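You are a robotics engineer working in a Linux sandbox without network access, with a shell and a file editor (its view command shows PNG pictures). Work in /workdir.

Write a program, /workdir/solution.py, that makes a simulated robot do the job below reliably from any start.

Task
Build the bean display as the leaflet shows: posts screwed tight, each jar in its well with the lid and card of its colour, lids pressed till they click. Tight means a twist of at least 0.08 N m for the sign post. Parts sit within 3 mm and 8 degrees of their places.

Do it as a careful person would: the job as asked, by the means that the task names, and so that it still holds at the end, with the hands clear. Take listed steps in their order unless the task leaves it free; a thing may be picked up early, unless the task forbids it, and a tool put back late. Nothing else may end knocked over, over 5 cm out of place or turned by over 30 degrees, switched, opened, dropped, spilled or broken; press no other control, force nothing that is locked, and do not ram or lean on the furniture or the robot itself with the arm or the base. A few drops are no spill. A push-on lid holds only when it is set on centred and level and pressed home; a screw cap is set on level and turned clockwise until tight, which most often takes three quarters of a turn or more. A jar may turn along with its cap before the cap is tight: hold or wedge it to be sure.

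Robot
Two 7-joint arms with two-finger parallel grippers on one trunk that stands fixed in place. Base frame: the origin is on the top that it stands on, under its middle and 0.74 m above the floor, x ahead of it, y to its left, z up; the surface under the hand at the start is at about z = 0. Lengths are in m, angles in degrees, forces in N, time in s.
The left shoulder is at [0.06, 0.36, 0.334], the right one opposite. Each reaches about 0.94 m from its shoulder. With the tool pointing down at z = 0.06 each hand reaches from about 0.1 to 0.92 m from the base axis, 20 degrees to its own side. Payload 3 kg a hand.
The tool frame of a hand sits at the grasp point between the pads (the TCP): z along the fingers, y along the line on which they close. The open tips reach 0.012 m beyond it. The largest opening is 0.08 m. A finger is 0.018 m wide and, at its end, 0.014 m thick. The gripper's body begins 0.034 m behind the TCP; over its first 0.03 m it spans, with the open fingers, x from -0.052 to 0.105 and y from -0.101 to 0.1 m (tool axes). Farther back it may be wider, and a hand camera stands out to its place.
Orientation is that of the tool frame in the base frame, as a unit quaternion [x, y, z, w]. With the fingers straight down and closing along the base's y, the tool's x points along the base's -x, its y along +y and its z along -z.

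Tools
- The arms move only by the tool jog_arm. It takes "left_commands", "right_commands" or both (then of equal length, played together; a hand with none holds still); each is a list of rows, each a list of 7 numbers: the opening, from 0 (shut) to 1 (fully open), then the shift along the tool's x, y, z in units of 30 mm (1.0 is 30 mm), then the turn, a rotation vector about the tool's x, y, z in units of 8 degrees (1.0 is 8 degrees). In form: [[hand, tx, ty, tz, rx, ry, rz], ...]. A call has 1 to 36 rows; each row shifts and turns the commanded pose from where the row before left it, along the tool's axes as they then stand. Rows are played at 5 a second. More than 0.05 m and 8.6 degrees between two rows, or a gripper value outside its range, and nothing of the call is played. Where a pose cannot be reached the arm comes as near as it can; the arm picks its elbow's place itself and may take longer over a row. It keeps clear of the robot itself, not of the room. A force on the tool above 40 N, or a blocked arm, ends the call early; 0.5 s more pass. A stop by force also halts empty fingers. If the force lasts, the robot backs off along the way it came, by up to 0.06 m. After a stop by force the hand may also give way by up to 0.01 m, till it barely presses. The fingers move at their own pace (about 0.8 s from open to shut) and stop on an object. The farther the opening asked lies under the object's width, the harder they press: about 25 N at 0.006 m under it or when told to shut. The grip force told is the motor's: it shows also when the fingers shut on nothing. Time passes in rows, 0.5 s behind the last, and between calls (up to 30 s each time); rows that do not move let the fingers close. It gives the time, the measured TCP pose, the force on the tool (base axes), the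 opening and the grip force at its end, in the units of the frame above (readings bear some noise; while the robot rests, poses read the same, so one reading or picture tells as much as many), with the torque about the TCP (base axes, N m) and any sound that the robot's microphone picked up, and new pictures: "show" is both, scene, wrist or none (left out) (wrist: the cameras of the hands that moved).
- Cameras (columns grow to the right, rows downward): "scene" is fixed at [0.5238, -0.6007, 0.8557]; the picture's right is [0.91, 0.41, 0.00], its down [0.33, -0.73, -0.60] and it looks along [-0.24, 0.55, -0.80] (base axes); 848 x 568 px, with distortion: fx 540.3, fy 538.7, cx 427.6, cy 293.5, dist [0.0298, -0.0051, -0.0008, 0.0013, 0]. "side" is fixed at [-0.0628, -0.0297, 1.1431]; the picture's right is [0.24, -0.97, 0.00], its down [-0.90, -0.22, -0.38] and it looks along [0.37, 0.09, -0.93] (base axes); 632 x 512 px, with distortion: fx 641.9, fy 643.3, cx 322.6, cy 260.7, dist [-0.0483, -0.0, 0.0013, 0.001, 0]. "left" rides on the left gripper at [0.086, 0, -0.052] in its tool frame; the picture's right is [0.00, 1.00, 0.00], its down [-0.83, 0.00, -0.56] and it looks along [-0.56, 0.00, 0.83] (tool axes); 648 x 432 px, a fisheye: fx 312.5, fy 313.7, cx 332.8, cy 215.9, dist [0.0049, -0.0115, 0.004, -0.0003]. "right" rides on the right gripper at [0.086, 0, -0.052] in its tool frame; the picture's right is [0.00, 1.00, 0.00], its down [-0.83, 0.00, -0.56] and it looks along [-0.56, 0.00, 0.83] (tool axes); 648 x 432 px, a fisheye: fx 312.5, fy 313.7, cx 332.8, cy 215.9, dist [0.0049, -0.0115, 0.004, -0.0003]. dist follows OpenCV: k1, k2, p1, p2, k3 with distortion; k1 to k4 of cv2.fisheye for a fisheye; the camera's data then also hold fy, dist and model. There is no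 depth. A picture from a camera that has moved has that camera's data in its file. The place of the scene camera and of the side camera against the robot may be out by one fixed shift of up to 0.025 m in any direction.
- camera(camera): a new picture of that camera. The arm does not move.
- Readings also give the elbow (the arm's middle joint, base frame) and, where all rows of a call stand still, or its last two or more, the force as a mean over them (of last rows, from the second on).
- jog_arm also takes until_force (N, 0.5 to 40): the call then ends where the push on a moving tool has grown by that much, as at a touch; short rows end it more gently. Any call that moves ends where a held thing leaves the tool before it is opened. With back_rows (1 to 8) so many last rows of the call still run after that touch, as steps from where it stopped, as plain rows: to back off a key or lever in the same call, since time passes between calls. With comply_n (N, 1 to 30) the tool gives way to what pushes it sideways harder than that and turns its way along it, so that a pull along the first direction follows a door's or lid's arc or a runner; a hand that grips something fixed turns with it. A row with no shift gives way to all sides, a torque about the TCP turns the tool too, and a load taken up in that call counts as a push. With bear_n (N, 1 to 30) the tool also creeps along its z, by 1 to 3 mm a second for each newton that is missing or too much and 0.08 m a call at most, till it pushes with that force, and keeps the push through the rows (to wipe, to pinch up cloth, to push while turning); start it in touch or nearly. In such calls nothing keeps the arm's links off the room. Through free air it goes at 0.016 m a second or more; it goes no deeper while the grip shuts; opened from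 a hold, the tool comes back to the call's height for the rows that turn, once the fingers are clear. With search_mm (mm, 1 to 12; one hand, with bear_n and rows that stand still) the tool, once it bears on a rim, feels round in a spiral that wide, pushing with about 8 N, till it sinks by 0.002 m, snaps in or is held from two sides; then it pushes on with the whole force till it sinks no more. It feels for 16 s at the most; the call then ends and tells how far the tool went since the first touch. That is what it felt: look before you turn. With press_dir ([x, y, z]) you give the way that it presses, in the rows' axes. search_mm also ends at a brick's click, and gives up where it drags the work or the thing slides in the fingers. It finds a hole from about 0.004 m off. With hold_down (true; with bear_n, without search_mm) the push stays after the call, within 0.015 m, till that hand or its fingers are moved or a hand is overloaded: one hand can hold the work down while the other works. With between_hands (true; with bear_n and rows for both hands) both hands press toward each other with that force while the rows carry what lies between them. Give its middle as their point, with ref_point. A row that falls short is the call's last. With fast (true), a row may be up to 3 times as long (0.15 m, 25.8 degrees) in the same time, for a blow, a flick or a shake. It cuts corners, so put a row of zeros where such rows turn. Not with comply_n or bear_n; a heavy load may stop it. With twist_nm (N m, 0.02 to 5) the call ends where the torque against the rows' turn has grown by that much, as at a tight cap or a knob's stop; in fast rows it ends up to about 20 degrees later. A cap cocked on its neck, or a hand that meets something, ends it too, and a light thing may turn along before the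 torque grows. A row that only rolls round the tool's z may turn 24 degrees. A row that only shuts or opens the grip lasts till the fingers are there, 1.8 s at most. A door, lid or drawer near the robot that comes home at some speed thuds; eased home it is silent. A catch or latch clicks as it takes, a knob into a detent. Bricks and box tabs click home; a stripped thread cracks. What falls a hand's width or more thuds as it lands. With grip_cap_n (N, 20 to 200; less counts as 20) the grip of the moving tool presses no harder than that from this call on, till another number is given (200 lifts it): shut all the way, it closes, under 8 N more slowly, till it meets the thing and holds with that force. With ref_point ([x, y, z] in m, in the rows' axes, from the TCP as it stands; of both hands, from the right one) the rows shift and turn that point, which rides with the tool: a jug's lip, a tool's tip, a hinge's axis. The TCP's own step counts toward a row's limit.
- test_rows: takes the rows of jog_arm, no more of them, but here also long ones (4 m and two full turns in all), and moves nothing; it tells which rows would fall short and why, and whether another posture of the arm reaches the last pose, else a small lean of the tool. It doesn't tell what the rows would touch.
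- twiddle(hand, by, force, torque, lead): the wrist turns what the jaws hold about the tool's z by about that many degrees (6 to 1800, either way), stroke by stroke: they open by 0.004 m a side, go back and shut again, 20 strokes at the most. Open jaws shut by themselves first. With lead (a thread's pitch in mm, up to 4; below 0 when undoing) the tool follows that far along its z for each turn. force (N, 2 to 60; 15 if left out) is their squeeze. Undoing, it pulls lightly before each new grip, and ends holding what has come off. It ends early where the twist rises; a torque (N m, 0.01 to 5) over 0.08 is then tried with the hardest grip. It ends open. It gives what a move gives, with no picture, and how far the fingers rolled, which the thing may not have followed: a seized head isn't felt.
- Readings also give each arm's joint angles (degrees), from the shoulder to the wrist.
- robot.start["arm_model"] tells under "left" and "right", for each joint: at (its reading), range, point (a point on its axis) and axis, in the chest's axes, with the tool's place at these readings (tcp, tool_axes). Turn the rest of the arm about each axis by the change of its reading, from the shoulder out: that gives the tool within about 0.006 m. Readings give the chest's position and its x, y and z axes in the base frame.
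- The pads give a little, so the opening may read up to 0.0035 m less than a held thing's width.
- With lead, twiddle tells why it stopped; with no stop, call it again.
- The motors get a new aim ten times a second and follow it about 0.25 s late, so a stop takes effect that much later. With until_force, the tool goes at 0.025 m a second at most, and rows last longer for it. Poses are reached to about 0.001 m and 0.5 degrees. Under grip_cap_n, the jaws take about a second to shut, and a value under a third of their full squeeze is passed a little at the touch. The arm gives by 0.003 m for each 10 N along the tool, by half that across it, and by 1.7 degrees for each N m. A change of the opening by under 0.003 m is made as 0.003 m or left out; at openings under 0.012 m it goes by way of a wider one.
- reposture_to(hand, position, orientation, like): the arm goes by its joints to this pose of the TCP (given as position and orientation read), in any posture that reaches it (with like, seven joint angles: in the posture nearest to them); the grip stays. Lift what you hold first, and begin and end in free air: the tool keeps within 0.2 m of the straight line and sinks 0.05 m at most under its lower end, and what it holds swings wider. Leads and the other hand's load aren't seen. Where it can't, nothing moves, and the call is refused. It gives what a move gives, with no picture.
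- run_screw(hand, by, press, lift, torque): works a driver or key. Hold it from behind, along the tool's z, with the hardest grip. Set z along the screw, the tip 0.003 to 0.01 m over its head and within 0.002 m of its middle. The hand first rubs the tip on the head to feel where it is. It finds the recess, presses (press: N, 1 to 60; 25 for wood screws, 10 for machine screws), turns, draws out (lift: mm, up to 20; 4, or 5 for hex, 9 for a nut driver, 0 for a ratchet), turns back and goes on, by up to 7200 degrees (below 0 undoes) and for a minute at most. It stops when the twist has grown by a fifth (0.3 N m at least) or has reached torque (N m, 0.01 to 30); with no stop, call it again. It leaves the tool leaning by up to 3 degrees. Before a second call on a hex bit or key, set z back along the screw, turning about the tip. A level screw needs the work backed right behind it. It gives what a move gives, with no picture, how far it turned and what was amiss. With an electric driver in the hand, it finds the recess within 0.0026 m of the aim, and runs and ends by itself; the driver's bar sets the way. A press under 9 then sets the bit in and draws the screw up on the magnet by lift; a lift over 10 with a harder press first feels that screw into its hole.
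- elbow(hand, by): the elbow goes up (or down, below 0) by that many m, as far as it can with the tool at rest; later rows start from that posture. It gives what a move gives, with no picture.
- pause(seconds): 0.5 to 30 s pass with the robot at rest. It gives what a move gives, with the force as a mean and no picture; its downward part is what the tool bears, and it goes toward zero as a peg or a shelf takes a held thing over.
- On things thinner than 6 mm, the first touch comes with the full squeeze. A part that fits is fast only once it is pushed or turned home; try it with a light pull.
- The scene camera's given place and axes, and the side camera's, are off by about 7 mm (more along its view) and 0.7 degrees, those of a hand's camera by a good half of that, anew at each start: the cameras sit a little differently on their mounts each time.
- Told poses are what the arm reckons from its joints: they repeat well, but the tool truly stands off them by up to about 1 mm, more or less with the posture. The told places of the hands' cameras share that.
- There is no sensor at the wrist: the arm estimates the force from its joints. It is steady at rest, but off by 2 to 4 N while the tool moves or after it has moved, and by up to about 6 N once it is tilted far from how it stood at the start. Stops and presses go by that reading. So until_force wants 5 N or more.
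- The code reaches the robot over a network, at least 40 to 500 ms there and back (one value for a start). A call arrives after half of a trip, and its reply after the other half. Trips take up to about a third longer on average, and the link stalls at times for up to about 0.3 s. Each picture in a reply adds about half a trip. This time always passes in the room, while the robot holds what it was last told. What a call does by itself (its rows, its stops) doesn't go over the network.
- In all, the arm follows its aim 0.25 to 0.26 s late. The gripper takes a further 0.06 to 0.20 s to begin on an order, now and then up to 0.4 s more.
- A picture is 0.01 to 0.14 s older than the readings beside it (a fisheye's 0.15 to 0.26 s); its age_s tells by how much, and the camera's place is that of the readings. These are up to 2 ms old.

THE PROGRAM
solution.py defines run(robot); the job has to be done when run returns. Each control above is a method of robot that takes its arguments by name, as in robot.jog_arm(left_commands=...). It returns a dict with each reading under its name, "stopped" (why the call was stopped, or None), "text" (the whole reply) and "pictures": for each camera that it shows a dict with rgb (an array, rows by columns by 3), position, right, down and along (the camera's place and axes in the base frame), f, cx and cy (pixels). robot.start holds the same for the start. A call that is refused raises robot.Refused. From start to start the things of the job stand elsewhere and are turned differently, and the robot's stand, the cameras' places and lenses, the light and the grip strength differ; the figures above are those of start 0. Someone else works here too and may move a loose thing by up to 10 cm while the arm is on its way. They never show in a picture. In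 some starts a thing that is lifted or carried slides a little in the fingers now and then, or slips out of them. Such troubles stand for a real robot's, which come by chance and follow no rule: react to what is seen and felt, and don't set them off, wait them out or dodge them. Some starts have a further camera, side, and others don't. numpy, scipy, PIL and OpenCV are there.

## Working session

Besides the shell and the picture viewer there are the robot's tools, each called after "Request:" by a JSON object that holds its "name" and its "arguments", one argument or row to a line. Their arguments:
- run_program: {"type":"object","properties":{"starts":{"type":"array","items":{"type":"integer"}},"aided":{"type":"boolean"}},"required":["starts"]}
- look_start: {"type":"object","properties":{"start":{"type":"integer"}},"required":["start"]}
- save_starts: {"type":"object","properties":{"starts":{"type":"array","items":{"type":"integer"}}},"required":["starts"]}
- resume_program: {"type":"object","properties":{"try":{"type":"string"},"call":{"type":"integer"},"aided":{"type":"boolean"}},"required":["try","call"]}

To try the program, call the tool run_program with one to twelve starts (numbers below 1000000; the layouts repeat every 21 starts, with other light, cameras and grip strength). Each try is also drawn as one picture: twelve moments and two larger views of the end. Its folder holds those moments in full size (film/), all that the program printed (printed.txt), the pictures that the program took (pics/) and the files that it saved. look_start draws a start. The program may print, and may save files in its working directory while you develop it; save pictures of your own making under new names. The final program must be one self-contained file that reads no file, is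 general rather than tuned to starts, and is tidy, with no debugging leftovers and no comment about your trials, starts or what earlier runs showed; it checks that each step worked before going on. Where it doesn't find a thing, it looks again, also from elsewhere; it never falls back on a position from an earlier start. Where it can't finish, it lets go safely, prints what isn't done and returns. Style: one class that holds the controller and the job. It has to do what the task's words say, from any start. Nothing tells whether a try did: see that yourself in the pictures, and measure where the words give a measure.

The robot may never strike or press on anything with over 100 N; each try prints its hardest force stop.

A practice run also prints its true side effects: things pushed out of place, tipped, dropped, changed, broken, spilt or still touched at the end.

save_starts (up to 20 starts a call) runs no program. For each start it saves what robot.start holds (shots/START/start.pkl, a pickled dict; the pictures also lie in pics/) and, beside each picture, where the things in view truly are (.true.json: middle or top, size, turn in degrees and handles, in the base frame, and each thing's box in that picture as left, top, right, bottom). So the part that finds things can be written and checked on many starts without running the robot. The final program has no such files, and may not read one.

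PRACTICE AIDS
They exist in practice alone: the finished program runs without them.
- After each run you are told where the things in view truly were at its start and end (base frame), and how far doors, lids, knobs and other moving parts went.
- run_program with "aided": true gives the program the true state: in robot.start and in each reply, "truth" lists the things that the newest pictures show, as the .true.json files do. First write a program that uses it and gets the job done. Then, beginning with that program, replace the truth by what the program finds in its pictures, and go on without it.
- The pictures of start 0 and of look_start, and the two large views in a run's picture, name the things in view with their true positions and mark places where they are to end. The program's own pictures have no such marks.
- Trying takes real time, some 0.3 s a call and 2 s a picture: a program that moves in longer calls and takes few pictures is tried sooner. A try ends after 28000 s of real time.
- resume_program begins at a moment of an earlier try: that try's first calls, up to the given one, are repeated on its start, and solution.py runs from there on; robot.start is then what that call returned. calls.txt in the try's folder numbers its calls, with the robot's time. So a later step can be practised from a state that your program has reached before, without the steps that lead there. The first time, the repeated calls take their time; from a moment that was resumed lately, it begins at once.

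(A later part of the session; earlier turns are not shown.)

```bash
cd /workdir; wc -l dev/p*.py dev/*.sh dev/e_*.py; ls
```

```text
  365 dev/p1_geom.py
  351 dev/p2_vision.py
  264 dev/p3_motion.py
  155 dev/p4_look.py
   78 dev/p5_plan.py
  279 dev/p6_handle.py
  186 dev/p7_job.py
    4 dev/p9_run.py
   21 dev/plantest.py
    5 dev/build.sh
    2 dev/log.sh
    9 dev/res.sh
   13 dev/e_all.py
   80 dev/e_head.py
    1 dev/e_lib.py
    6 dev/e_survey.py
 1819 total
__pycache__
dev
pics
runs
shots
solution.py
start0
```

```bash
cd /workdir/dev; cat p0_*.py p1_geom.py
```

```text
"""Builds the bean display: posts, jars, lids, cards, header sign and finials, in the leaflet's order.

Things are found with the hand cameras, which are calibrated on the display's base. Every grasp and
every way is planned against a model of the arms and of all that stands on the table. Lengths are in
metres and angles in degrees. A thing's frame has its origin in the middle of its underside, z up.
"""
import heapq
import itertools
from types import SimpleNamespace as Record

import cv2
import numpy as np
from scipy.ndimage import gaussian_filter1d
from scipy.optimize import least_squares
from scipy.spatial.transform import Rotation

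HANDS = ("left", "right")
SIDE = {"left": 1, "right": -1}
COLOURS = ("red", "green", "blue", "yellow")
STEPS = ("post", "jar", "lid", "card", "sign", "finial")
EX, EY, UP = np.eye(3)
FULL_OPENING = 0.08
CAMERA_AT = np.array([0.086, 0.0, -0.052])
CAMERA_ALONG = np.array([-0.562, 0.0, 0.827])
FOLDED = np.array([0.0, -25, 0, 130, 0, 75, 0])
# From a wrist that is rolled farther over than this, a load cannot be brought away upright.
WRIST_ROLL = 120

# The base, in its own frame: x toward its back, y to the left.
BASE_TOP = 0.028
BASE_HALF = (0.064, 0.185)
HOLE_X, HOLE_Y, HOLE_RADIUS = 0.044, 0.165, 0.0033
WELL_X, WELL_RADIUS, WELL_DEPTH = 0.004, 0.0265, 0.014
SLOT_X, SLOT_HALF, SLOT_DEPTH = -0.047, (0.0025, 0.029), 0.014
STATIONS = (0.126, 0.042, -0.042, -0.126)

# The loose parts.
STUD, WOOD, PIN = 0.010, 0.095, 0.058
WOOD_RADIUS, PIN_RADIUS = 0.009, 0.004
JAR_RADIUS, JAR_HEIGHT, LABEL = 0.0254, 0.062, (0.014, 0.047)
LID_RADIUS, LID_HEIGHT, LID_DEPTH = 0.026, 0.015, 0.010
FINIAL_RADIUS, FINIAL_HEIGHT, FINIAL_DEPTH = 0.010, 0.026, 0.013
CARD_HALF, SIGN_HALF = (0.002, 0.028, 0.023), (0.009, 0.18, 0.0225)
SIGN_HOLE_RADIUS = 0.005
HOLDER_TOP, RACK_FLOOR = 0.018, 0.005

# The coloured discs of the leaflet's view from above.
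DISC_RADIUS, DISC_HEIGHT, DISC_PITCH, LEAFLET_LEAN = 0.0118, 0.0467, 0.0417, 33
DISCS_AT = np.array([0.026, -0.102, 0.0])

# How each kind is handled: its width between the pads; how deep it goes into its seat, and how far short
# of that it may stop; the turns that leave it the same; the heights and shifts at which it may be gripped.
ROUND, FLAT = np.arange(0, 360, 15), np.array([0, 180])
HANDLING = {kind: Record(**dict(zip(("width", "depth", "short", "turns", "heights", "shifts"), row)))
            for kind, row in {
    "post": (2 * PIN_RADIUS, STUD, 0.005, ROUND, (0.136,), (0,)),
    "jar": (2 * JAR_RADIUS, WELL_DEPTH, 0.003, ROUND, (0.043, 0.049), (0,)),
    "lid": (2 * LID_RADIUS, LID_DEPTH, 0.005, ROUND, (0.0145,), (0, 0.007, -0.007)),
    "card": (2 * CARD_HALF[0], SLOT_DEPTH, 0.002, FLAT, (0.044, 0.049), (0, 0.012, -0.012, 0.022, -0.022)),
    "sign": (2 * SIGN_HALF[0], PIN, 0.003, FLAT, (0.038, 0.044, 0.0495), (0, 0.01, -0.01, 0.02, -0.02)),
    "finial": (2 * FINIAL_RADIUS, FINIAL_DEPTH, 0.004, ROUND, (0.0155, 0.022), (0, 0.005, -0.005)),
    "well": (0.016, WELL_DEPTH, 0.002, ROUND, (0.018,), (0,)),
}.items()}
PITCHES = (0, 15, -15, 30, -30, 42, -42, 52)
# The lids leave the fingers no room to open lower down, so a card slides the last of its way by itself.
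CARD_SLIDE = 0.007
# Room that the fingers leave, and how high over a seat's mouth the hand travels and takes its aim.
APPROACH_PLAY, RELEASE_PLAY, NARROWEST, RISE, HOVER = 0.016, 0.006, 0.012, 0.055, 0.028
TIGHT, THREAD_PITCH, THREAD_TURN, CLICK_FORCE = 0.08, 1.0, 1000, 30
# Where a post's stud feels for its hole, along the tool's x and y.
PECKS = [0.0006 * np.sqrt(k) * np.array([1.4 * np.cos(2.4 * k), 0.7 * np.sin(2.4 * k), 0]) for k in range(18)]
# How far the arm gives for each newton, and how far the rack or the base may be slid out of the robot's way.
GIVE, SHIFT = 0.0003, 0.032
PEDESTALS = np.array([[0.06, 0.36, 0], [0.06, -0.36, 0]])

WANTED = [("post", None, 2), ("finial", None, 2), ("sign", None, 1),
          *((kind, colour, 1) for kind in ("jar", "lid", "card", "disc") for colour in COLOURS)]


# ---------------------------------------------------------------------------------------- geometry

def unit(v):
    return v / (np.linalg.norm(v, axis=-1, keepdims=True) + 1e-12)


def spin(axis, degrees):
    """The rotation matrices about an axis by one or many angles."""
    angles = np.radians(np.asarray(degrees, float))[..., None, None]
    cross = np.cross(np.eye(3), axis)
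    return np.eye(3) + np.sin(angles) * cross + (1 - np.cos(angles)) * (cross @ cross)


def turn_vector(matrices):
    return Rotation.from_matrix(matrices).as_rotvec(degrees=True)


def turn_matrix(vectors):
    return Rotation.from_rotvec(vectors, degrees=True).as_matrix()


def levelled(R, axis=UP):
    """R after the least turn that brings its given axis upright."""
    now = R @ axis
    cross = np.cross(now, UP)
    angle = np.degrees(np.arctan2(np.linalg.norm(cross, axis=-1), now[..., 2]))
    return turn_matrix(unit(cross) * angle[..., None]) @ R


def lean(R):
    return np.degrees(np.arccos(np.clip(R[..., 2, 2], -1, 1)))


def heading(R):
    return np.degrees(np.arctan2(R[..., 1, 0], R[..., 0, 0]))


def pointing_down(yaw=0.0, pitch=0.0):
    """The tool's axes; a positive pitch lifts the hand camera's side."""
    return spin(UP, yaw) @ np.diag([-1.0, 1.0, -1.0]) @ spin(EY, pitch)


def solid(centre, half, rounding=0.0, R=np.eye(3)):
    """A box whose upright edges are rounded; with full rounding, a cylinder."""
    return Record(centre=np.array(centre, float), half=np.array(half, float), rounding=rounding, R=R)


def cylinder(radius, low, high, x=0.0, y=0.0):
    return solid([x, y, (low + high) / 2], [radius, radius, (high - low) / 2], radius)


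def placed(solids, p, R):
    return [solid(p + R @ s.centre, s.half, s.rounding, R @ s.R) for s in solids]


def part(kind, p, R=np.eye(3), colour=None):
    """A thing, or a site for one; so much of it is sunk out of sight, and its host is what it sits on."""
    return Record(kind=kind, colour=colour, p=np.array(p, float), R=R, sunk=SLOT_DEPTH * (kind == "card"),
                  match=0.0, cover=0.0, host=None, parked=False)


def distance_to(body, points):
    """The signed distance of points from a solid."""
    q = np.abs((points - body.centre) @ body.R) - body.half
    x, y, z = q[..., 0] + body.rounding, q[..., 1] + body.rounding, q[..., 2]
    flat = np.hypot(np.maximum(x, 0), np.maximum(y, 0)) + np.minimum(np.maximum(x, y), 0) - body.rounding
    return np.hypot(np.maximum(flat, 0), np.maximum(z, 0)) + np.minimum(np.maximum(flat, z), 0)


def gap_to(solids, centres, radii, enough=0.06):
    """For each of many sets of balls, its least distance from the solids, up to what is enough."""
    middle = centres.mean(1)
    extent = (np.linalg.norm(centres - middle[:, None], axis=-1) + radii).max(1)
    least = np.full(len(centres), enough)
    for body in solids:
        near = distance_to(body, middle) - extent < least
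        if near.any():
            least[near] = np.minimum(least[near], (distance_to(body, centres[near]) - radii).min(1))
    return least


def gap_between(centres, radii, others, other_radii):
    """For each of many sets of balls, its least distance from other balls."""
    square = ((centres ** 2).sum(-1)[..., None] + (others ** 2).sum(-1)[..., None, :]
              - 2 * centres @ np.swapaxes(others, -1, -2))
    return (np.sqrt(np.maximum(square, 0)) - radii[:, None] - other_radii).min((1, 2))


def balls_in(low, high, radius):
    """Balls (x, y, z, radius) that fill a box."""
    spans = [np.linspace(a + radius, b - radius, int(np.ceil((b - a) / radius / 2 - 0.1)))
             if b - a > 2.2 * radius else [(a + b) / 2] for a, b in zip(low, high)]
    return np.array(np.meshgrid(*spans, [radius])).reshape(4, -1).T


def balls_along(start, end, radius, count):
    return np.c_[np.linspace(start, end, count), np.full(count, radius)]


def hand_balls(hand, opening):
    """The gripper, its camera and the last link, in the tool frame."""
    pad = opening / 2
    finger = np.vstack([balls_in([-0.009, pad, -0.006], [0.009, pad + 0.0145, 0.012], 0.0025),
                        balls_in([-0.010, pad + 0.004, -0.015], [0.010, pad + 0.020, -0.007], 0.004),
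                        balls_in([-0.010, pad + 0.002, -0.034], [0.010, pad + 0.026, -0.017], 0.004)])
    ring = spin(UP, np.arange(0, 360, 30)) @ [0.036, 0.0, -0.114]
    camera = np.array(list(itertools.product((-0.0085, 0.0085), repeat=3))) @ spin(EY, 34) + [0.093, 0, -0.062]
    return np.vstack([finger, finger * [1, -1, 1, 1], np.c_[ring, np.full(len(ring), 0.009)],
                      np.c_[camera, np.full(len(camera), 0.0065)],
                      balls_in([-0.021, -0.103, -0.046], [0.021, 0.103, -0.034], 0.006),
                      balls_along([0, -0.082, -0.058], [0, 0.082, -0.058], 0.023, 9),
                      balls_along([0, -0.078, -0.094], [0, 0.078, -0.094], 0.026, 8),
                      balls_in([-0.055, -0.018, -0.080], [-0.031, 0.018, -0.042], 0.006),
                      balls_along([0.035, 0, -0.090], [0.07, 0, -0.073], 0.009, 3),
                      [[0.093, 0, -0.062, 0.015], [0, 0, -0.088, 0.034], [0, 0, -0.150, 0.045],
                       [0, SIDE[hand] * 0.062, -0.130, 0.032]]])


# What each kind of thing takes up, in its own frame.
BULK = {
    "base": [solid([0, 0, BASE_TOP / 2], [*BASE_HALF, BASE_TOP / 2], 0.004)],
    "post": [cylinder(WOOD_RADIUS, -STUD, WOOD), cylinder(PIN_RADIUS, WOOD, WOOD + PIN)],
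    "jar": [cylinder(JAR_RADIUS, 0, JAR_HEIGHT)],
    "lid": [cylinder(LID_RADIUS, 0, LID_HEIGHT)],
    "card": [solid([0, 0, CARD_HALF[2]], CARD_HALF)],
    "sign": [solid([0, 0, SIGN_HALF[2]], SIGN_HALF)],
    "finial": [cylinder(FINIAL_RADIUS, 0, FINIAL_HEIGHT)],
    "well": [cylinder(WELL_RADIUS, 0, WELL_DEPTH)],
    "holder": [solid([0, 0, HOLDER_TOP / 2], [0.023, 0.052, HOLDER_TOP / 2])],
    "rack": [solid([0, 0, 0.008], [0.045, 0.082, 0.008])],
    "leaflet": [solid([0.086, 0, 0.127], [0.005, 0.215, 0.156], R=spin(EY, 33)),
                solid([0.13, 0, 0.03], [0.07, 0.215, 0.03])],
}
# The table and the walls ahead and behind; the robot's mast, and the berth that it gives its arms' feet.
ROOM = [solid([0.3, 0, -0.5], [1.5, 1.5, 0.5]), solid([1.215, 0, 0.5], [0.5, 1.5, 1]),
        solid([-0.95, 0, 0.5], [0.5, 1.5, 1])]
MAST = [cylinder(0.052, 0, 0.07), cylinder(0.04, 0, 0.09), solid([-0.02, 0, 0.096], [0.094, 0.028, 0.013], 0.005),
        solid([-0.09, 0, 0.55], [0.021, 0.021, 0.47], 0.021, spin(EY, -11.3))]
FEET = [piece for x, y, _ in PEDESTALS for piece in (
    cylinder(0.101, 0, 0.158, x, y), cylinder(0.076, 0, 0.3, x, y), cylinder(0.092, 0.2, 0.42, x, y),
    solid([x - 0.078, y, 0.02], [0.085, 0.102, 0.02], 0.01))]
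# Until the table has been surveyed, anything may stand here.
UNSEEN = [solid([0.35, 0, 0.09], [0.4, 0.9, 0.09]), solid([0.67, 0, 0.135], [0.1, 0.9, 0.135])]


def bulk_of(thing, margin=0.0):
    return [solid(s.centre, s.half + margin, s.rounding + margin, s.R)
            for s in placed(BULK[thing.kind], thing.p, thing.R)]


def balls_of(kind):
    """Balls that stand for a thing, in its own frame."""
    return np.vstack([balls_in(s.centre - s.half, s.centre + s.half, max(s.half.min(), 0.005)) for s in BULK[kind]])


def altered(original, **changes):
    return Record(**{**vars(original), **changes})


def root(thing):
    """What a thing sits on in the end, short of the table."""
    return thing if thing.host is None else root(thing.host)


def off_robot(point):
    """The level direction away from the nearest of the robot's mast and pedestals."""
    return unit(min([point * [1, 1, 0], *((point - PEDESTALS) * [1, 1, 0])], key=np.linalg.norm))


def midway(things, lengthwise):
    """The pose on the table amid some things, with its y along the given direction."""
    return (np.mean([thing.p for thing in things], 0) * [1, 1, 0],
            spin(UP, np.degrees(np.arctan2(-lengthwise[0], lengthwise[1]))))


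def grips_for(kind):
    """The poses that a thing may have in the tool frame, the plainest first."""
    how, grips = HANDLING[kind], []
    for height, shift, pitch in itertools.product(how.heights, how.shifts, PITCHES):
        R = pointing_down(90, pitch)
        lowest = 0.0025 + 0.012 * abs(R[2, 2]) + 0.009 * abs(R[2, 0])
        cost = (abs(pitch) / (5 if kind == "post" else 20) + abs(shift) / (max(how.shifts) or 1) * 0.8
                + abs(height - how.heights[0]) / 0.007)
        grips.append(Record(p=-R.T @ [0, shift, max(height, lowest)], R=R.T, cost=cost))
    return sorted(grips, key=lambda grip: grip.cost)


def tool_at(thing, grip, turns):
    """The tool's poses for a grip on a thing, turned about the thing's axis."""
    R = thing.R @ spin(UP, turns) @ grip.R.T
    return thing.p - R @ grip.p, R


# -------------------------------------------------------------------------------------- kinematics

def arm_from(start, hand):
    """An arm's joints and the balls that stand for its links, in the base frame."""
    model = start["arm_model"][hand]
    chest, origin = np.array(start["chest axes"]).T, np.array(start["chest position"])
    point, axis = np.array(model["point"]) @ chest.T + origin, unit(np.array(model["axis"]) @ chest.T)
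    R = Rotation.from_matrix(chest @ np.array(model["tool_axes"]).T).as_matrix()
    tcp = chest @ model["tcp"] + origin
    shoulder, upper, elbow, wrist = point[1], point[2], point[3], point[5]
    forearm = axis[4] * np.sign(axis[4] @ (elbow - wrist))
    inner = -SIDE[hand] * axis[5]
    links = [(1, balls_along(shoulder - 0.07 * axis[1], shoulder + 0.07 * axis[1], 0.064, 3)),
             (1, balls_along(0.7 * shoulder + 0.3 * upper, 0.1 * shoulder + 0.9 * upper, 0.064, 4)),
             (3, balls_along(elbow - 0.055 * axis[3], elbow + 0.055 * axis[3], 0.060, 3)),
             (4, balls_along(wrist + 0.31 * forearm, wrist + 0.21 * forearm, 0.062, 3)),
             (4, balls_along(wrist + 0.16 * forearm + 0.06 * inner,
                             wrist + 0.06 * forearm + 0.08 * inner, 0.044, 3)),
             (4, balls_along(wrist + 0.075 * inner, wrist, 0.056, 3)),
             (5, balls_along(tcp - 0.19 * R[:, 2], tcp - 0.25 * R[:, 2], 0.048, 2))]
    return Record(at=np.array(model["at"]), limits=np.array(model["range"]).T, point=point, axis=axis,
                  tcp=tcp, R=R, balls=np.vstack([balls for _, balls in links]),
                  link=np.concatenate([[link] * len(balls) for link, balls in links]))


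def link_motions(arm, q):
    """How each link is turned and shifted in the postures q, from where the model has it."""
    R, t = np.tile(np.eye(3), (len(q), 1, 1)), np.zeros((len(q), 3))
    turns, shifts = [], []
    for j in range(7):
        pivot = R @ arm.point[j] + t
        R = R @ spin(arm.axis[j], q[:, j] - arm.at[j])
        t = pivot - R @ arm.point[j]
        turns.append(R)
        shifts.append(t)
    return np.stack(turns, 1), np.stack(shifts, 1)


def tool_pose(arm, q):
    turns, shifts = link_motions(arm, q)
    return turns[:, 6] @ arm.tcp + shifts[:, 6], turns[:, 6] @ arm.R


def link_balls(arm, q):
    turns, shifts = link_motions(arm, q)
    return np.einsum("nmij,mj->nmi", turns[:, arm.link], arm.balls[:, :3]) + shifts[:, arm.link]


def solve_arm(arm, q, p, R, rounds=30, ease=True):
    """Postures near q that bring the tool to the poses, and which of them truly do."""
    q = np.array(q, float)
    low, high = arm.limits[0] + 3, arm.limits[1] - 3
    for count in range(rounds + 1):
        turns, shifts = link_motions(arm, q)
        tip = turns[:, 6] @ arm.tcp + shifts[:, 6]
        twist = np.radians(turn_vector(R @ np.swapaxes(turns[:, 6] @ arm.R, 1, 2)))
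        error = np.c_[p - tip, 0.3 * twist]
        if count == rounds:
            return q, np.linalg.norm(error, axis=1) < 0.001
        axes = np.einsum("njab,jb->nja", turns, arm.axis)
        pivots = np.einsum("njab,jb->nja", turns, arm.point) + shifts
        jacobian = np.concatenate([np.cross(axes, tip[:, None] - pivots), 0.3 * axes], 2)
        room = np.minimum(q - low, high - q)
        willing = np.clip(room / 8, 0.03, 1)[..., None]
        drift = np.zeros_like(q)
        if ease and count < rounds - 4:
            drift = np.radians(np.clip(12 - room, 0, 12) * np.sign(low + high - 2 * q)) / 3
        normal = np.swapaxes(jacobian, 1, 2) @ (jacobian * willing) + 1e-4 * np.eye(6)
        rest = error - np.einsum("nj,njk->nk", drift, jacobian)
        step = np.degrees(drift + ((jacobian * willing) @ np.linalg.solve(normal, rest[..., None]))[..., 0])
        q = np.clip(q + step / np.maximum(1, np.abs(step).max(1, keepdims=True) / 20), low, high)


def seed_postures(arm, hand, p, R):
    """For each pose, first guesses with the elbow upright and swung to either side."""
    offset = p - 0.2 * R[:, :, 2] - arm.point[0]
    bearing = -SIDE[hand] * np.degrees(np.arctan2(offset[:, 1], offset[:, 0]))
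    roll = bearing + SIDE[hand] * heading(R @ np.diag([-1.0, 1.0, -1.0]))
    seeds = []
    for swing, wrist in ((0, 0), (45, 50), (-45, -50), (20, 110), (-20, -110)):
        q = np.tile([swing, 15, -swing, 140, wrist, 25 if abs(wrist) < 90 else 0, -wrist], (len(p), 1)) * 1.0
        q[:, 0] += bearing
        q[:, 6] = (q[:, 6] + roll + 225) % 360 - 225
        seeds.append(np.clip(q, arm.limits[0] + 10, arm.limits[1] - 10))
    return np.stack(seeds, 1)


def strain(arm, q):
    """How awkward postures are: near a joint's end, or with the elbow or the wrist swung out."""
    room = np.minimum(q - arm.limits[0], arm.limits[1] - q)
    room[..., 3] = np.minimum(room[..., 3] * 2, q[..., 3] - 30)
    return ((np.clip(1 - room / 22, 0, None) ** 2).sum(-1) * 3
            + (q[..., 2] / 110) ** 2 + (q[..., 4] / 110) ** 2)cat: 'p0_*.py': No such file or directory
```

```bash
cd /workdir/dev; cat p2_vision.py
```

```text
# ---------------------------------------------------------------------------------------- outlines
# An outline has a row for each sample of an edge: its point, the way out of its face, that face's
# normal and the next face's. The edge shows where only the first of the two faces is seen.

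def edge(paint, point, outward, own, other):
    return paint, np.hstack(np.broadcast_arrays(*np.atleast_2d(point, outward, own, other)))


def round_edges(profile, count=36, x=0.0, y=0.0):
    """The edges of a turned shape; each of its corners (radius, height) names the paint from there on."""
    corners = np.array([corner[:2] for corner in profile])
    paints = [corner[2] for corner in profile]
    along = unit(np.diff(corners, axis=0))
    normals = along[:, ::-1] * [1, -1]
    angles, half_step, axis = np.arange(count) * 360 / count, 180 / count, np.array([x, y, 0])

    def ring(v, turn=0.0):
        return spin(UP, angles + turn) @ [v[0], 0, v[1]]

    edges = []
    for i, paint in enumerate(paints[:-1]):
        for corner, j, sign in ((i, i - 1, -1), (i + 1, i + 1, 1)):
            if paint and corners[corner, 0] > 0:
                other = normals[j] if 0 <= j < len(normals) and paints[j] == paint else -normals[i]
                edges.append(edge(paint, axis + ring(corners[corner]), ring(sign * along[i]),
                                  ring(normals[i]), ring(other)))
        samples = int(np.ceil(abs(corners[i + 1, 1] - corners[i, 1]) / 0.004)) if paint else 0
        for share in (np.arange(samples) + 0.5) / max(samples, 1):
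            point = axis + ring(corners[i] + share * (corners[i + 1] - corners[i]))
            edges += [edge(paint, point, ring([1, 0], sign * 90), ring(normals[i], -sign * half_step),
                           ring(normals[i], sign * half_step)) for sign in (-1, 1)]
    return edges


def rim_points(half, way, spacing):
    """Points along the side of a rectangle that lies in the given direction."""
    along = half * (1 - np.abs(way))
    count = int(np.clip(2 * np.linalg.norm(along) / spacing, 3, 30))
    return half * way + along * (1.7 * (np.arange(count)[:, None] + 0.5) / count - 0.85)


def box_edges(paint, half, spacing=0.005):
    half, ways = np.array(half), np.vstack([np.eye(3), -np.eye(3)])
    return [edge(paint, half * (UP + own) + rim_points(half * (1 - np.abs(own)), way, spacing), way, own, way)
            for own in ways for way in ways if own @ way == 0]


def hollow_edges(x, y, z, radius, count, deep=True):
    """The rim of a hole; of a shallow one only the part behind which its shaded wall is seen."""
    radial = spin(UP, np.arange(count) * 360 / count) @ EX
    return [edge("shade", [x, y, z] + radius * radial, -radial, UP, -UP if deep else radial + 0.12 * UP)]


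def base_edges():
    edges = box_edges("wood", [*BASE_HALF, BASE_TOP / 2], 0.01)
    for way in (EX, EY, -EX, -EY):
        edges.append(edge("shade", BASE_TOP * UP + rim_points(np.r_[BASE_HALF, 0], way, 0.01),
                          way, UP, 0.1 * UP - way))
        edges += [edge("shade", [SLOT_X, y, BASE_TOP] + rim_points(np.r_[SLOT_HALF, 0], way, 0.008), -way, UP, -UP)
                  for y in STATIONS]
    for y in STATIONS:
        edges += hollow_edges(WELL_X, y, BASE_TOP, WELL_RADIUS, 36, deep=False)
    return edges + [rim for y in (HOLE_Y, -HOLE_Y) for rim in hollow_edges(HOLE_X, y, BASE_TOP, HOLE_RADIUS, 10)]


def outline_of(edges):
    rows = np.vstack([rows for _, rows in edges])
    point, outward, own, other = np.split(rows, 4, axis=1)
    return Record(point=point, tangent=unit(np.cross(own, outward)), own=own, other=other,
                  paint=np.concatenate([[paint] * len(rows) for paint, rows in edges]))


DOME = [(FINIAL_RADIUS * np.cos(a), FINIAL_HEIGHT + FINIAL_RADIUS * (np.sin(a) - 1), "brass")
        for a in np.radians([0, 15, 30, 45, 60, 75])]
PIN_PROFILE = [(PIN_RADIUS, WOOD, "brass"), (PIN_RADIUS, WOOD + PIN, "brass"), (0, WOOD + PIN, None)]
# The paint "own" stands for a thing's own colour.
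OUTLINES = {kind: outline_of(edges) for kind, edges in {
    "base": base_edges(),
    "post": [rim for rim in round_edges([(WOOD_RADIUS, 0, "timber"), (WOOD_RADIUS, WOOD, None)], 20)
             if rim[1][0, 2] != WOOD] + round_edges(PIN_PROFILE, 32),
    "pin": round_edges([(PIN_RADIUS, WOOD + 2 * SIGN_HALF[2], "brass"), *PIN_PROFILE[1:]], 24),
    "jar": round_edges([(JAR_RADIUS, LABEL[0], "own"), (JAR_RADIUS, LABEL[1], None)], 48),
    "lid": round_edges([(LID_RADIUS, 0, "own"), (LID_RADIUS, LID_HEIGHT, "own"), (0, LID_HEIGHT, None)], 48),
    "finial": round_edges([(FINIAL_RADIUS, 0, "brass"), *DOME, (0, FINIAL_HEIGHT, None)], 24),
    "card": box_edges("own", CARD_HALF, 0.004),
    "sign": box_edges("dark", SIGN_HALF) + [rim for y in (HOLE_Y, -HOLE_Y) for rim in
                                            hollow_edges(0, y, 2 * SIGN_HALF[2], SIGN_HOLE_RADIUS, 16)],
    "disc": round_edges([(DISC_RADIUS, 0, "own"), (0, 0, None)], 24),
}.items()}
# A label's colour fades where the cosine at which it is seen is under this.
GLARE = {"jar": 0.25}
# For each paint: the middle and half width of its hue, and its least saturation.
PAINTS = {"red": (358, 13, 0.40), "green": (138, 30, 0.20), "blue": (219, 20, 0.35),
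          "yellow": (44, 11, 0.50), "brass": (42, 11, 0.45), "wood": (20, 13, 0.17), "timber": (20, 15, 0.15)}
# These paints are told from what lies behind them by being darker.
DARKER = ("dark", "timber")


# ---------------------------------------------------------------------------------------- pictures

def project(view, points):
    q = (points - view.p) @ view.R
    radius = np.hypot(q[..., 0], q[..., 1]) + 1e-12
    angle = np.arctan2(radius, q[..., 2])
    return q[..., :2] * (angle * np.polyval(view.lens, angle ** 2) / radius)[..., None] * view.focal + view.centre


def on_level(view, pixels, z):
    """Where the rays through pixels meet the height z."""
    flat = (pixels - view.centre) / view.focal
    angle = radius = np.linalg.norm(flat, axis=-1, keepdims=True)
    for _ in range(5):
        angle = radius / np.polyval(view.lens, angle ** 2)
    rays = np.concatenate([unit(flat) * np.sin(angle), np.cos(angle)], -1) @ view.R.T
    return view.p + rays * (z - view.p[2]) / np.minimum(rays[..., 2:], -0.05)


def sample(image, pixels):
    return cv2.remap(image, pixels.astype(np.float32), None, cv2.INTER_LINEAR)


def ramp(value, low, high):
    return np.clip((value - low) / (high - low), 0, 1)


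def paint_map(view, paint):
    """How much each pixel looks like a paint, from 0 to 1."""
    if paint not in view.maps:
        if not view.maps:
            view.maps["hsv"] = cv2.split(cv2.cvtColor(cv2.GaussianBlur(view.rgb, (0, 0), 0.7), cv2.COLOR_RGB2HSV))
        hue, saturation, value = view.maps["hsv"]
        if paint == "dark":
            around = cv2.medianBlur(np.minimum(value[::4, ::4], 255).astype(np.uint8), 51)
            likeness = ramp(value / (cv2.resize(around, value.shape[::-1]) + 1.0), 0.85, 0.4) * ramp(saturation, 0.42, 0.3)
        else:
            middle, width, least = PAINTS[paint]
            likeness = (ramp(np.abs((hue - middle + 180) % 360 - 180), width + 3, width - 3)
                        * ramp(saturation, 0.75 * least, 1.25 * least) * ramp(value, 8, 16))
        view.maps[paint] = likeness.astype(np.float32)
    return view.maps[paint]


def hidden(eye, points, solids):
    """Which points lie behind one of the solids."""
    blocked = np.zeros(len(points), bool)
    if not solids:
        return blocked
    turns, half = np.array([s.R for s in solids]), np.array([s.half for s in solids])[:, None]
    origin = (eye - np.array([s.centre for s in solids]))[:, None] @ turns
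    ray = (points - eye) @ turns + 1e-9
    ends = (np.array([-half, half]) - origin) / ray
    enter, leave = ends.min(0).max(-1), ends.max(0).min(-1)
    square = (ray[..., :2] ** 2).sum(-1)
    nearest = -(origin * ray)[..., :2].sum(-1) / square
    rounding = np.array([s.rounding for s in solids])[:, None]
    reach = np.hypot(half[..., 0] - rounding, half[..., 1] - rounding) + rounding
    inside = (reach ** 2 - ((origin + nearest[..., None] * ray)[..., :2] ** 2).sum(-1)) / square
    chord = np.sqrt(np.maximum(inside, 0))
    enter, leave = np.maximum(enter, nearest - chord), np.minimum(leave, nearest + chord)
    return ((enter < leave) & (leave > 0) & (enter < 1 - 0.002 / np.linalg.norm(ray, axis=-1))).any(0)


def hand_solids(width):
    """What the gripper hides from its own camera, in the tool frame."""
    return [solid([0, 0, -0.07], [0.033, 0.11, 0.037])] + [piece for side in (-1, 1) for piece in (
        solid([0, side * (width / 2 + 0.008), 0.003], [0.0105, 0.009, 0.0105]),
        solid([0, side * (width / 2 + 0.015), -0.021], [0.012, 0.015, 0.016]))]


def in_frame(view, pixels, margin=4):
    size = np.array(view.rgb.shape[1::-1])
    return (((pixels > margin) & (pixels < size - 1 - margin)).all(-1)
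            & (np.linalg.norm(pixels - view.centre, axis=-1) < view.focal[0] - margin))


def showing(view, thing, solids):
    """Which samples of a thing's outline a view shows, and how many it would if nothing were in the way."""
    outline = OUTLINES[thing.kind]
    toward = unit((view.p - thing.p) @ thing.R - outline.point)
    rows = np.flatnonzero(((outline.own * toward).sum(1) > GLARE.get(thing.kind, 0))
                          & ((outline.other * toward).sum(1) <= 0) & (outline.point[:, 2] >= thing.sunk))
    points = outline.point[rows] @ thing.R.T + thing.p
    return rows[in_frame(view, project(view, points)) & ~hidden(view.p, points, view.solids + solids)], len(rows)


def find_edges(view, thing, rows, reach):
    """How far from the outline's samples, in pixels, the picture has their edges, and how surely."""
    outline = OUTLINES[thing.kind]
    points = outline.point[rows] @ thing.R.T + thing.p
    pixels = project(view, points)
    slopes = (project(view, points[:, None] + 1e-4 * np.eye(3)) - pixels[:, None]) / 1e-4
    along = unit(np.einsum("ni,nij->nj", outline.tangent[rows] @ thing.R.T, slopes))
    across = along[:, ::-1] * [-1, 1]
    steps = np.arange(-2 * np.ceil(reach) - 6, 2 * np.ceil(reach) + 7) / 2
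    line = pixels[:, None] + steps[:, None] * across[:, None]
    profile = sum(sample(view.rgb, line + shift * along[:, None]) for shift in (-0.7, 0, 0.7)) / 3
    change = 2 * gaussian_filter1d(profile, 1.6, axis=1, order=1)
    strength = np.linalg.norm(change, axis=2)
    brightening = change.sum(2) / (profile.sum(2) + 30)
    fitting = ramp(-brightening, 0.01, 0.06)
    for paint in set(outline.paint[rows]) - {"shade"}:
        these = outline.paint[rows] == paint
        likeness = sample(paint_map(view, thing.colour if paint == "own" else paint), line[these])
        inside, outside = np.roll(likeness, 3, 1), np.roll(likeness, -5, 1)
        fitting[these] = (ramp(inside, 0.1, 0.4) * ramp(brightening[these], 0.01, 0.06) if paint in DARKER
                          else ramp(inside - outside, 0.05, 0.6))
    peak = (strength >= np.roll(strength, 1, 1)) & (strength > np.roll(strength, -1, 1)) & (np.abs(steps) <= reach)
    fitting *= peak * ramp(strength, 2, 5)
    best = (fitting * np.sqrt(strength) * np.exp(-(steps / reach) ** 2)).argmax(1).clip(1, len(steps) - 2)
    before, at, after = (strength[np.arange(len(rows)), best + shift] for shift in (-1, 0, 1))
    offset = steps[best] + np.clip(0.25 * (before - after) / np.minimum(before - 2 * at + after, -1e-6), -0.5, 0.5)
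    pull = np.einsum("nij,nj->ni", slopes, across)
    return offset, fitting[np.arange(len(rows)), best], np.c_[pull, np.radians(np.cross(points - thing.p, pull))]


def fit(views, thing, freedom, reaches, solids):
    """A copy of the thing, moved so that its outline lies on the pictures' edges.

    Each row of freedom is a likely shift and turn. The copy's match is the share of its outline that
    was found, its cover how many whole outlines were in sight, and its doubt the spread left.
    """
    thing = altered(thing, match=0.0, cover=0.0)
    moved = np.zeros(len(freedom))
    for reach in reaches:
        shown = [(view, *showing(view, thing, solids)) for view in views]
        found = [find_edges(view, thing, rows, reach) for view, rows, _ in shown if len(rows) > 5]
        if not found:
            thing.match = thing.cover = 0.0
            return thing
        offset, sure, pull = (np.concatenate(column) for column in zip(*found))
        pull, step = pull @ freedom.T, np.zeros(len(freedom))
        for scale in reach * np.array([0.6, 0.4, 0.25, 0.2]):
            weight = sure / (1 + ((offset - pull @ step) / scale) ** 2) / max(1, reach / 2) ** 2
            normal = (pull.T * weight) @ pull + np.eye(len(freedom))
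            step = np.linalg.solve(normal, pull.T @ (weight * offset) - moved)
        moved += step
        thing.p, thing.R = thing.p + step @ freedom[:, :3], turn_matrix(step @ freedom[:, 3:]) @ thing.R
        thing.match = np.mean(sure * ramp(np.abs(offset - pull @ step), 2.2, 1.0))
        thing.cover = sum(len(rows) / max(whole, 1) for _, rows, whole in shown)
        thing.doubt = np.sqrt(np.diag(freedom.T @ np.linalg.solve(normal, freedom)))
    return thing


def certainty(thing):
    return thing.match * thing.cover / (thing.cover + 0.3)


def reaches(view, p, error):
    """Ever shorter reaches, in pixels, for a thing that may be off by so much."""
    return np.geomspace(max(4.0, error * view.focal[0] / np.linalg.norm(p - view.p)), 2, 4)


def free(*spreads):
    """The freedom of a pose whose six parts may be off by so much."""
    return np.diag(spreads)[np.flatnonzero(spreads)]


# ----------------------------------------------------------------------------------------- finding

def mounted(view, mount):
    """Puts a view where its camera truly is: off the told place by the mount's shift and turn."""
    view.p, view.R = view.told_p + view.told_R @ mount[:3], view.told_R @ turn_matrix(mount[3:])
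    return view


def find_bar(views, kind, paint, half, height):
    """The long flat-topped thing whose top best fills with a paint while its surroundings don't."""
    cell = 0.004
    grid = [0.0, -0.75, height] + cell * np.moveaxis(np.mgrid[:165, :375, :1], 0, -1)[:, :, 0]
    total, count = np.log(0.1), 1.0
    for view in views:
        pixels = project(view, grid)
        seen = in_frame(view, pixels) & (np.linalg.norm(grid - view.p, axis=-1) < 0.6)
        seen[seen] = ~hidden(view.p, grid[seen], view.solids[:5])
        total, count = total + seen * np.log(0.1 + sample(paint_map(view, paint), pixels)), count + seen
    likeness = np.exp(total / count).astype(np.float32)
    offsets = cell * np.moveaxis(np.mgrid[-55:56, -55:56], 0, -1)
    best = (-np.inf,)
    for yaw in range(-40, 41, 2):
        local = np.abs(offsets @ spin(UP, yaw)[:2, :2])
        inner, outer = (local < half).all(-1), (local < np.add(half, 0.02)).all(-1)
        kernel = inner / inner.sum() - 0.5 * (outer & ~inner) / (outer & ~inner).sum()
        _, score, _, (column, row) = cv2.minMaxLoc(cv2.filter2D(likeness, -1, kernel, borderType=cv2.BORDER_CONSTANT))
        best = max(best, (score, yaw, row, column))
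    return part(kind, grid[best[2], best[3]] * [1, 1, 0], spin(UP, best[1]))


def solve_mount(views, sightings):
    """The camera's mount, and the base's pose, that best explain where the views showed the base."""
    def misfit(x):
        top, R = x[6:9] + BASE_TOP * UP, spin(UP, x[9])
        errors = [x[:3] / 0.008, x[3:6] / 0.8, [x[8] / 0.0007]]
        for view, seen in zip(views, sightings):
            turn = view.told_R @ turn_matrix(x[3:6]) @ view.R.T
            place = view.told_p + view.told_R @ x[:3] + turn @ (seen.p + BASE_TOP * seen.R[:, 2] - view.p)
            errors += [(place - top) / 0.0005, turn_vector(turn @ seen.R @ R.T) / [0.15, 0.3, 0.08]]
        return np.concatenate(errors)

    guess = np.r_[np.zeros(6), sightings[0].p, heading(sightings[0].R)]
    x = least_squares(misfit, guess, x_scale=[0.005] * 3 + [1] * 3 + [0.005] * 3 + [1], loss="soft_l1").x
    return x[:6], x[6:9], spin(UP, x[9])


# How each kind is spotted: its paint, the height of the paint's middle, the paint's least and greatest
# area, and the height at which the kind stands.
SPOTS = {"jar": ("own", 0.03, 1e-4, 3e-3, 0.0), "lid": ("own", 0.011, 7e-4, 4e-3, 0.0),
         "card": ("own", 0.033, 8e-5, 4e-3, RACK_FLOOR), "finial": ("brass", 0.014, 1.2e-4, 1e-3, 0.0),
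         "post": ("brass", 0.148, 3e-5, 9e-4, HOLDER_TOP), "disc": ("own", DISC_HEIGHT, 1e-4, 9e-4, DISC_HEIGHT)}


def sliding(kind, spread):
    """The freedom of a thing that stands on the table."""
    return free(spread, spread, 0, 0, 0, 1000 * spread if kind in ("card", "sign", "base") else 0)


def spot(view, kind, colour, solids):
    """All that may be a thing of this kind and colour in one view."""
    paint, height, least, greatest, floor = SPOTS[kind]
    mask = paint_map(view, colour if paint == "own" else paint) > 0.5
    _, _, blobs, middles = cv2.connectedComponentsWithStats(mask.astype(np.uint8))
    found = []
    for area, p in zip(blobs[1:, cv2.CC_STAT_AREA], on_level(view, middles[1:], height)):
        away = np.linalg.norm(p - view.p)
        if not (least < area * (away / view.focal[0]) ** 2 < greatest and away < 0.62 and -0.06 < p[0] < 0.68):
            continue
        p = np.r_[p[:2] + (kind == "jar") * 0.7 * JAR_RADIUS * unit((p - view.p)[:2]), floor]
        R = spin(EY, LEAFLET_LEAN - 90) if kind == "disc" else np.eye(3)
        thing = fit([view], part(kind, p, R, colour), sliding(kind, 0.015), reaches(view, p, 0.014), solids)
        if thing.match > 0.45 and thing.cover > 0.4:
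            found.append(thing)
    return found


def search(views, kind, colour, solids):
    """The places of a kind and colour that the views agree on, the surest first."""
    if kind == "sign":
        rough = find_bar(views, "sign", "dark", SIGN_HALF[:2], 2 * SIGN_HALF[2])
        spotted = [part("sign", rough.p + shift * rough.R[:, 0], rough.R) for shift in (0, 0.009, -0.009, 0.018, -0.018)]
    else:
        spotted = [thing for view in views for thing in spot(view, kind, colour, solids)]
    tried, found = [], []
    for thing in sorted(spotted, key=certainty, reverse=True):
        if all(np.linalg.norm(thing.p - other.p) > 0.005 for other in tried + found) and len(found) < 8:
            tried.append(thing)
            near = sorted(views, key=lambda view: np.linalg.norm(view.p - thing.p))[:12]
            near = [view for view in near if np.linalg.norm(view.p - thing.p) < 0.6] or near
            found.append(fit(near, thing, sliding(kind, 0.005), (5, 3, 2.5), solids))
    found.sort(key=certainty, reverse=True)
    return [t for i, t in enumerate(found) if all(np.linalg.norm(t.p - other.p) > 0.018 for other in found[:i])]
```

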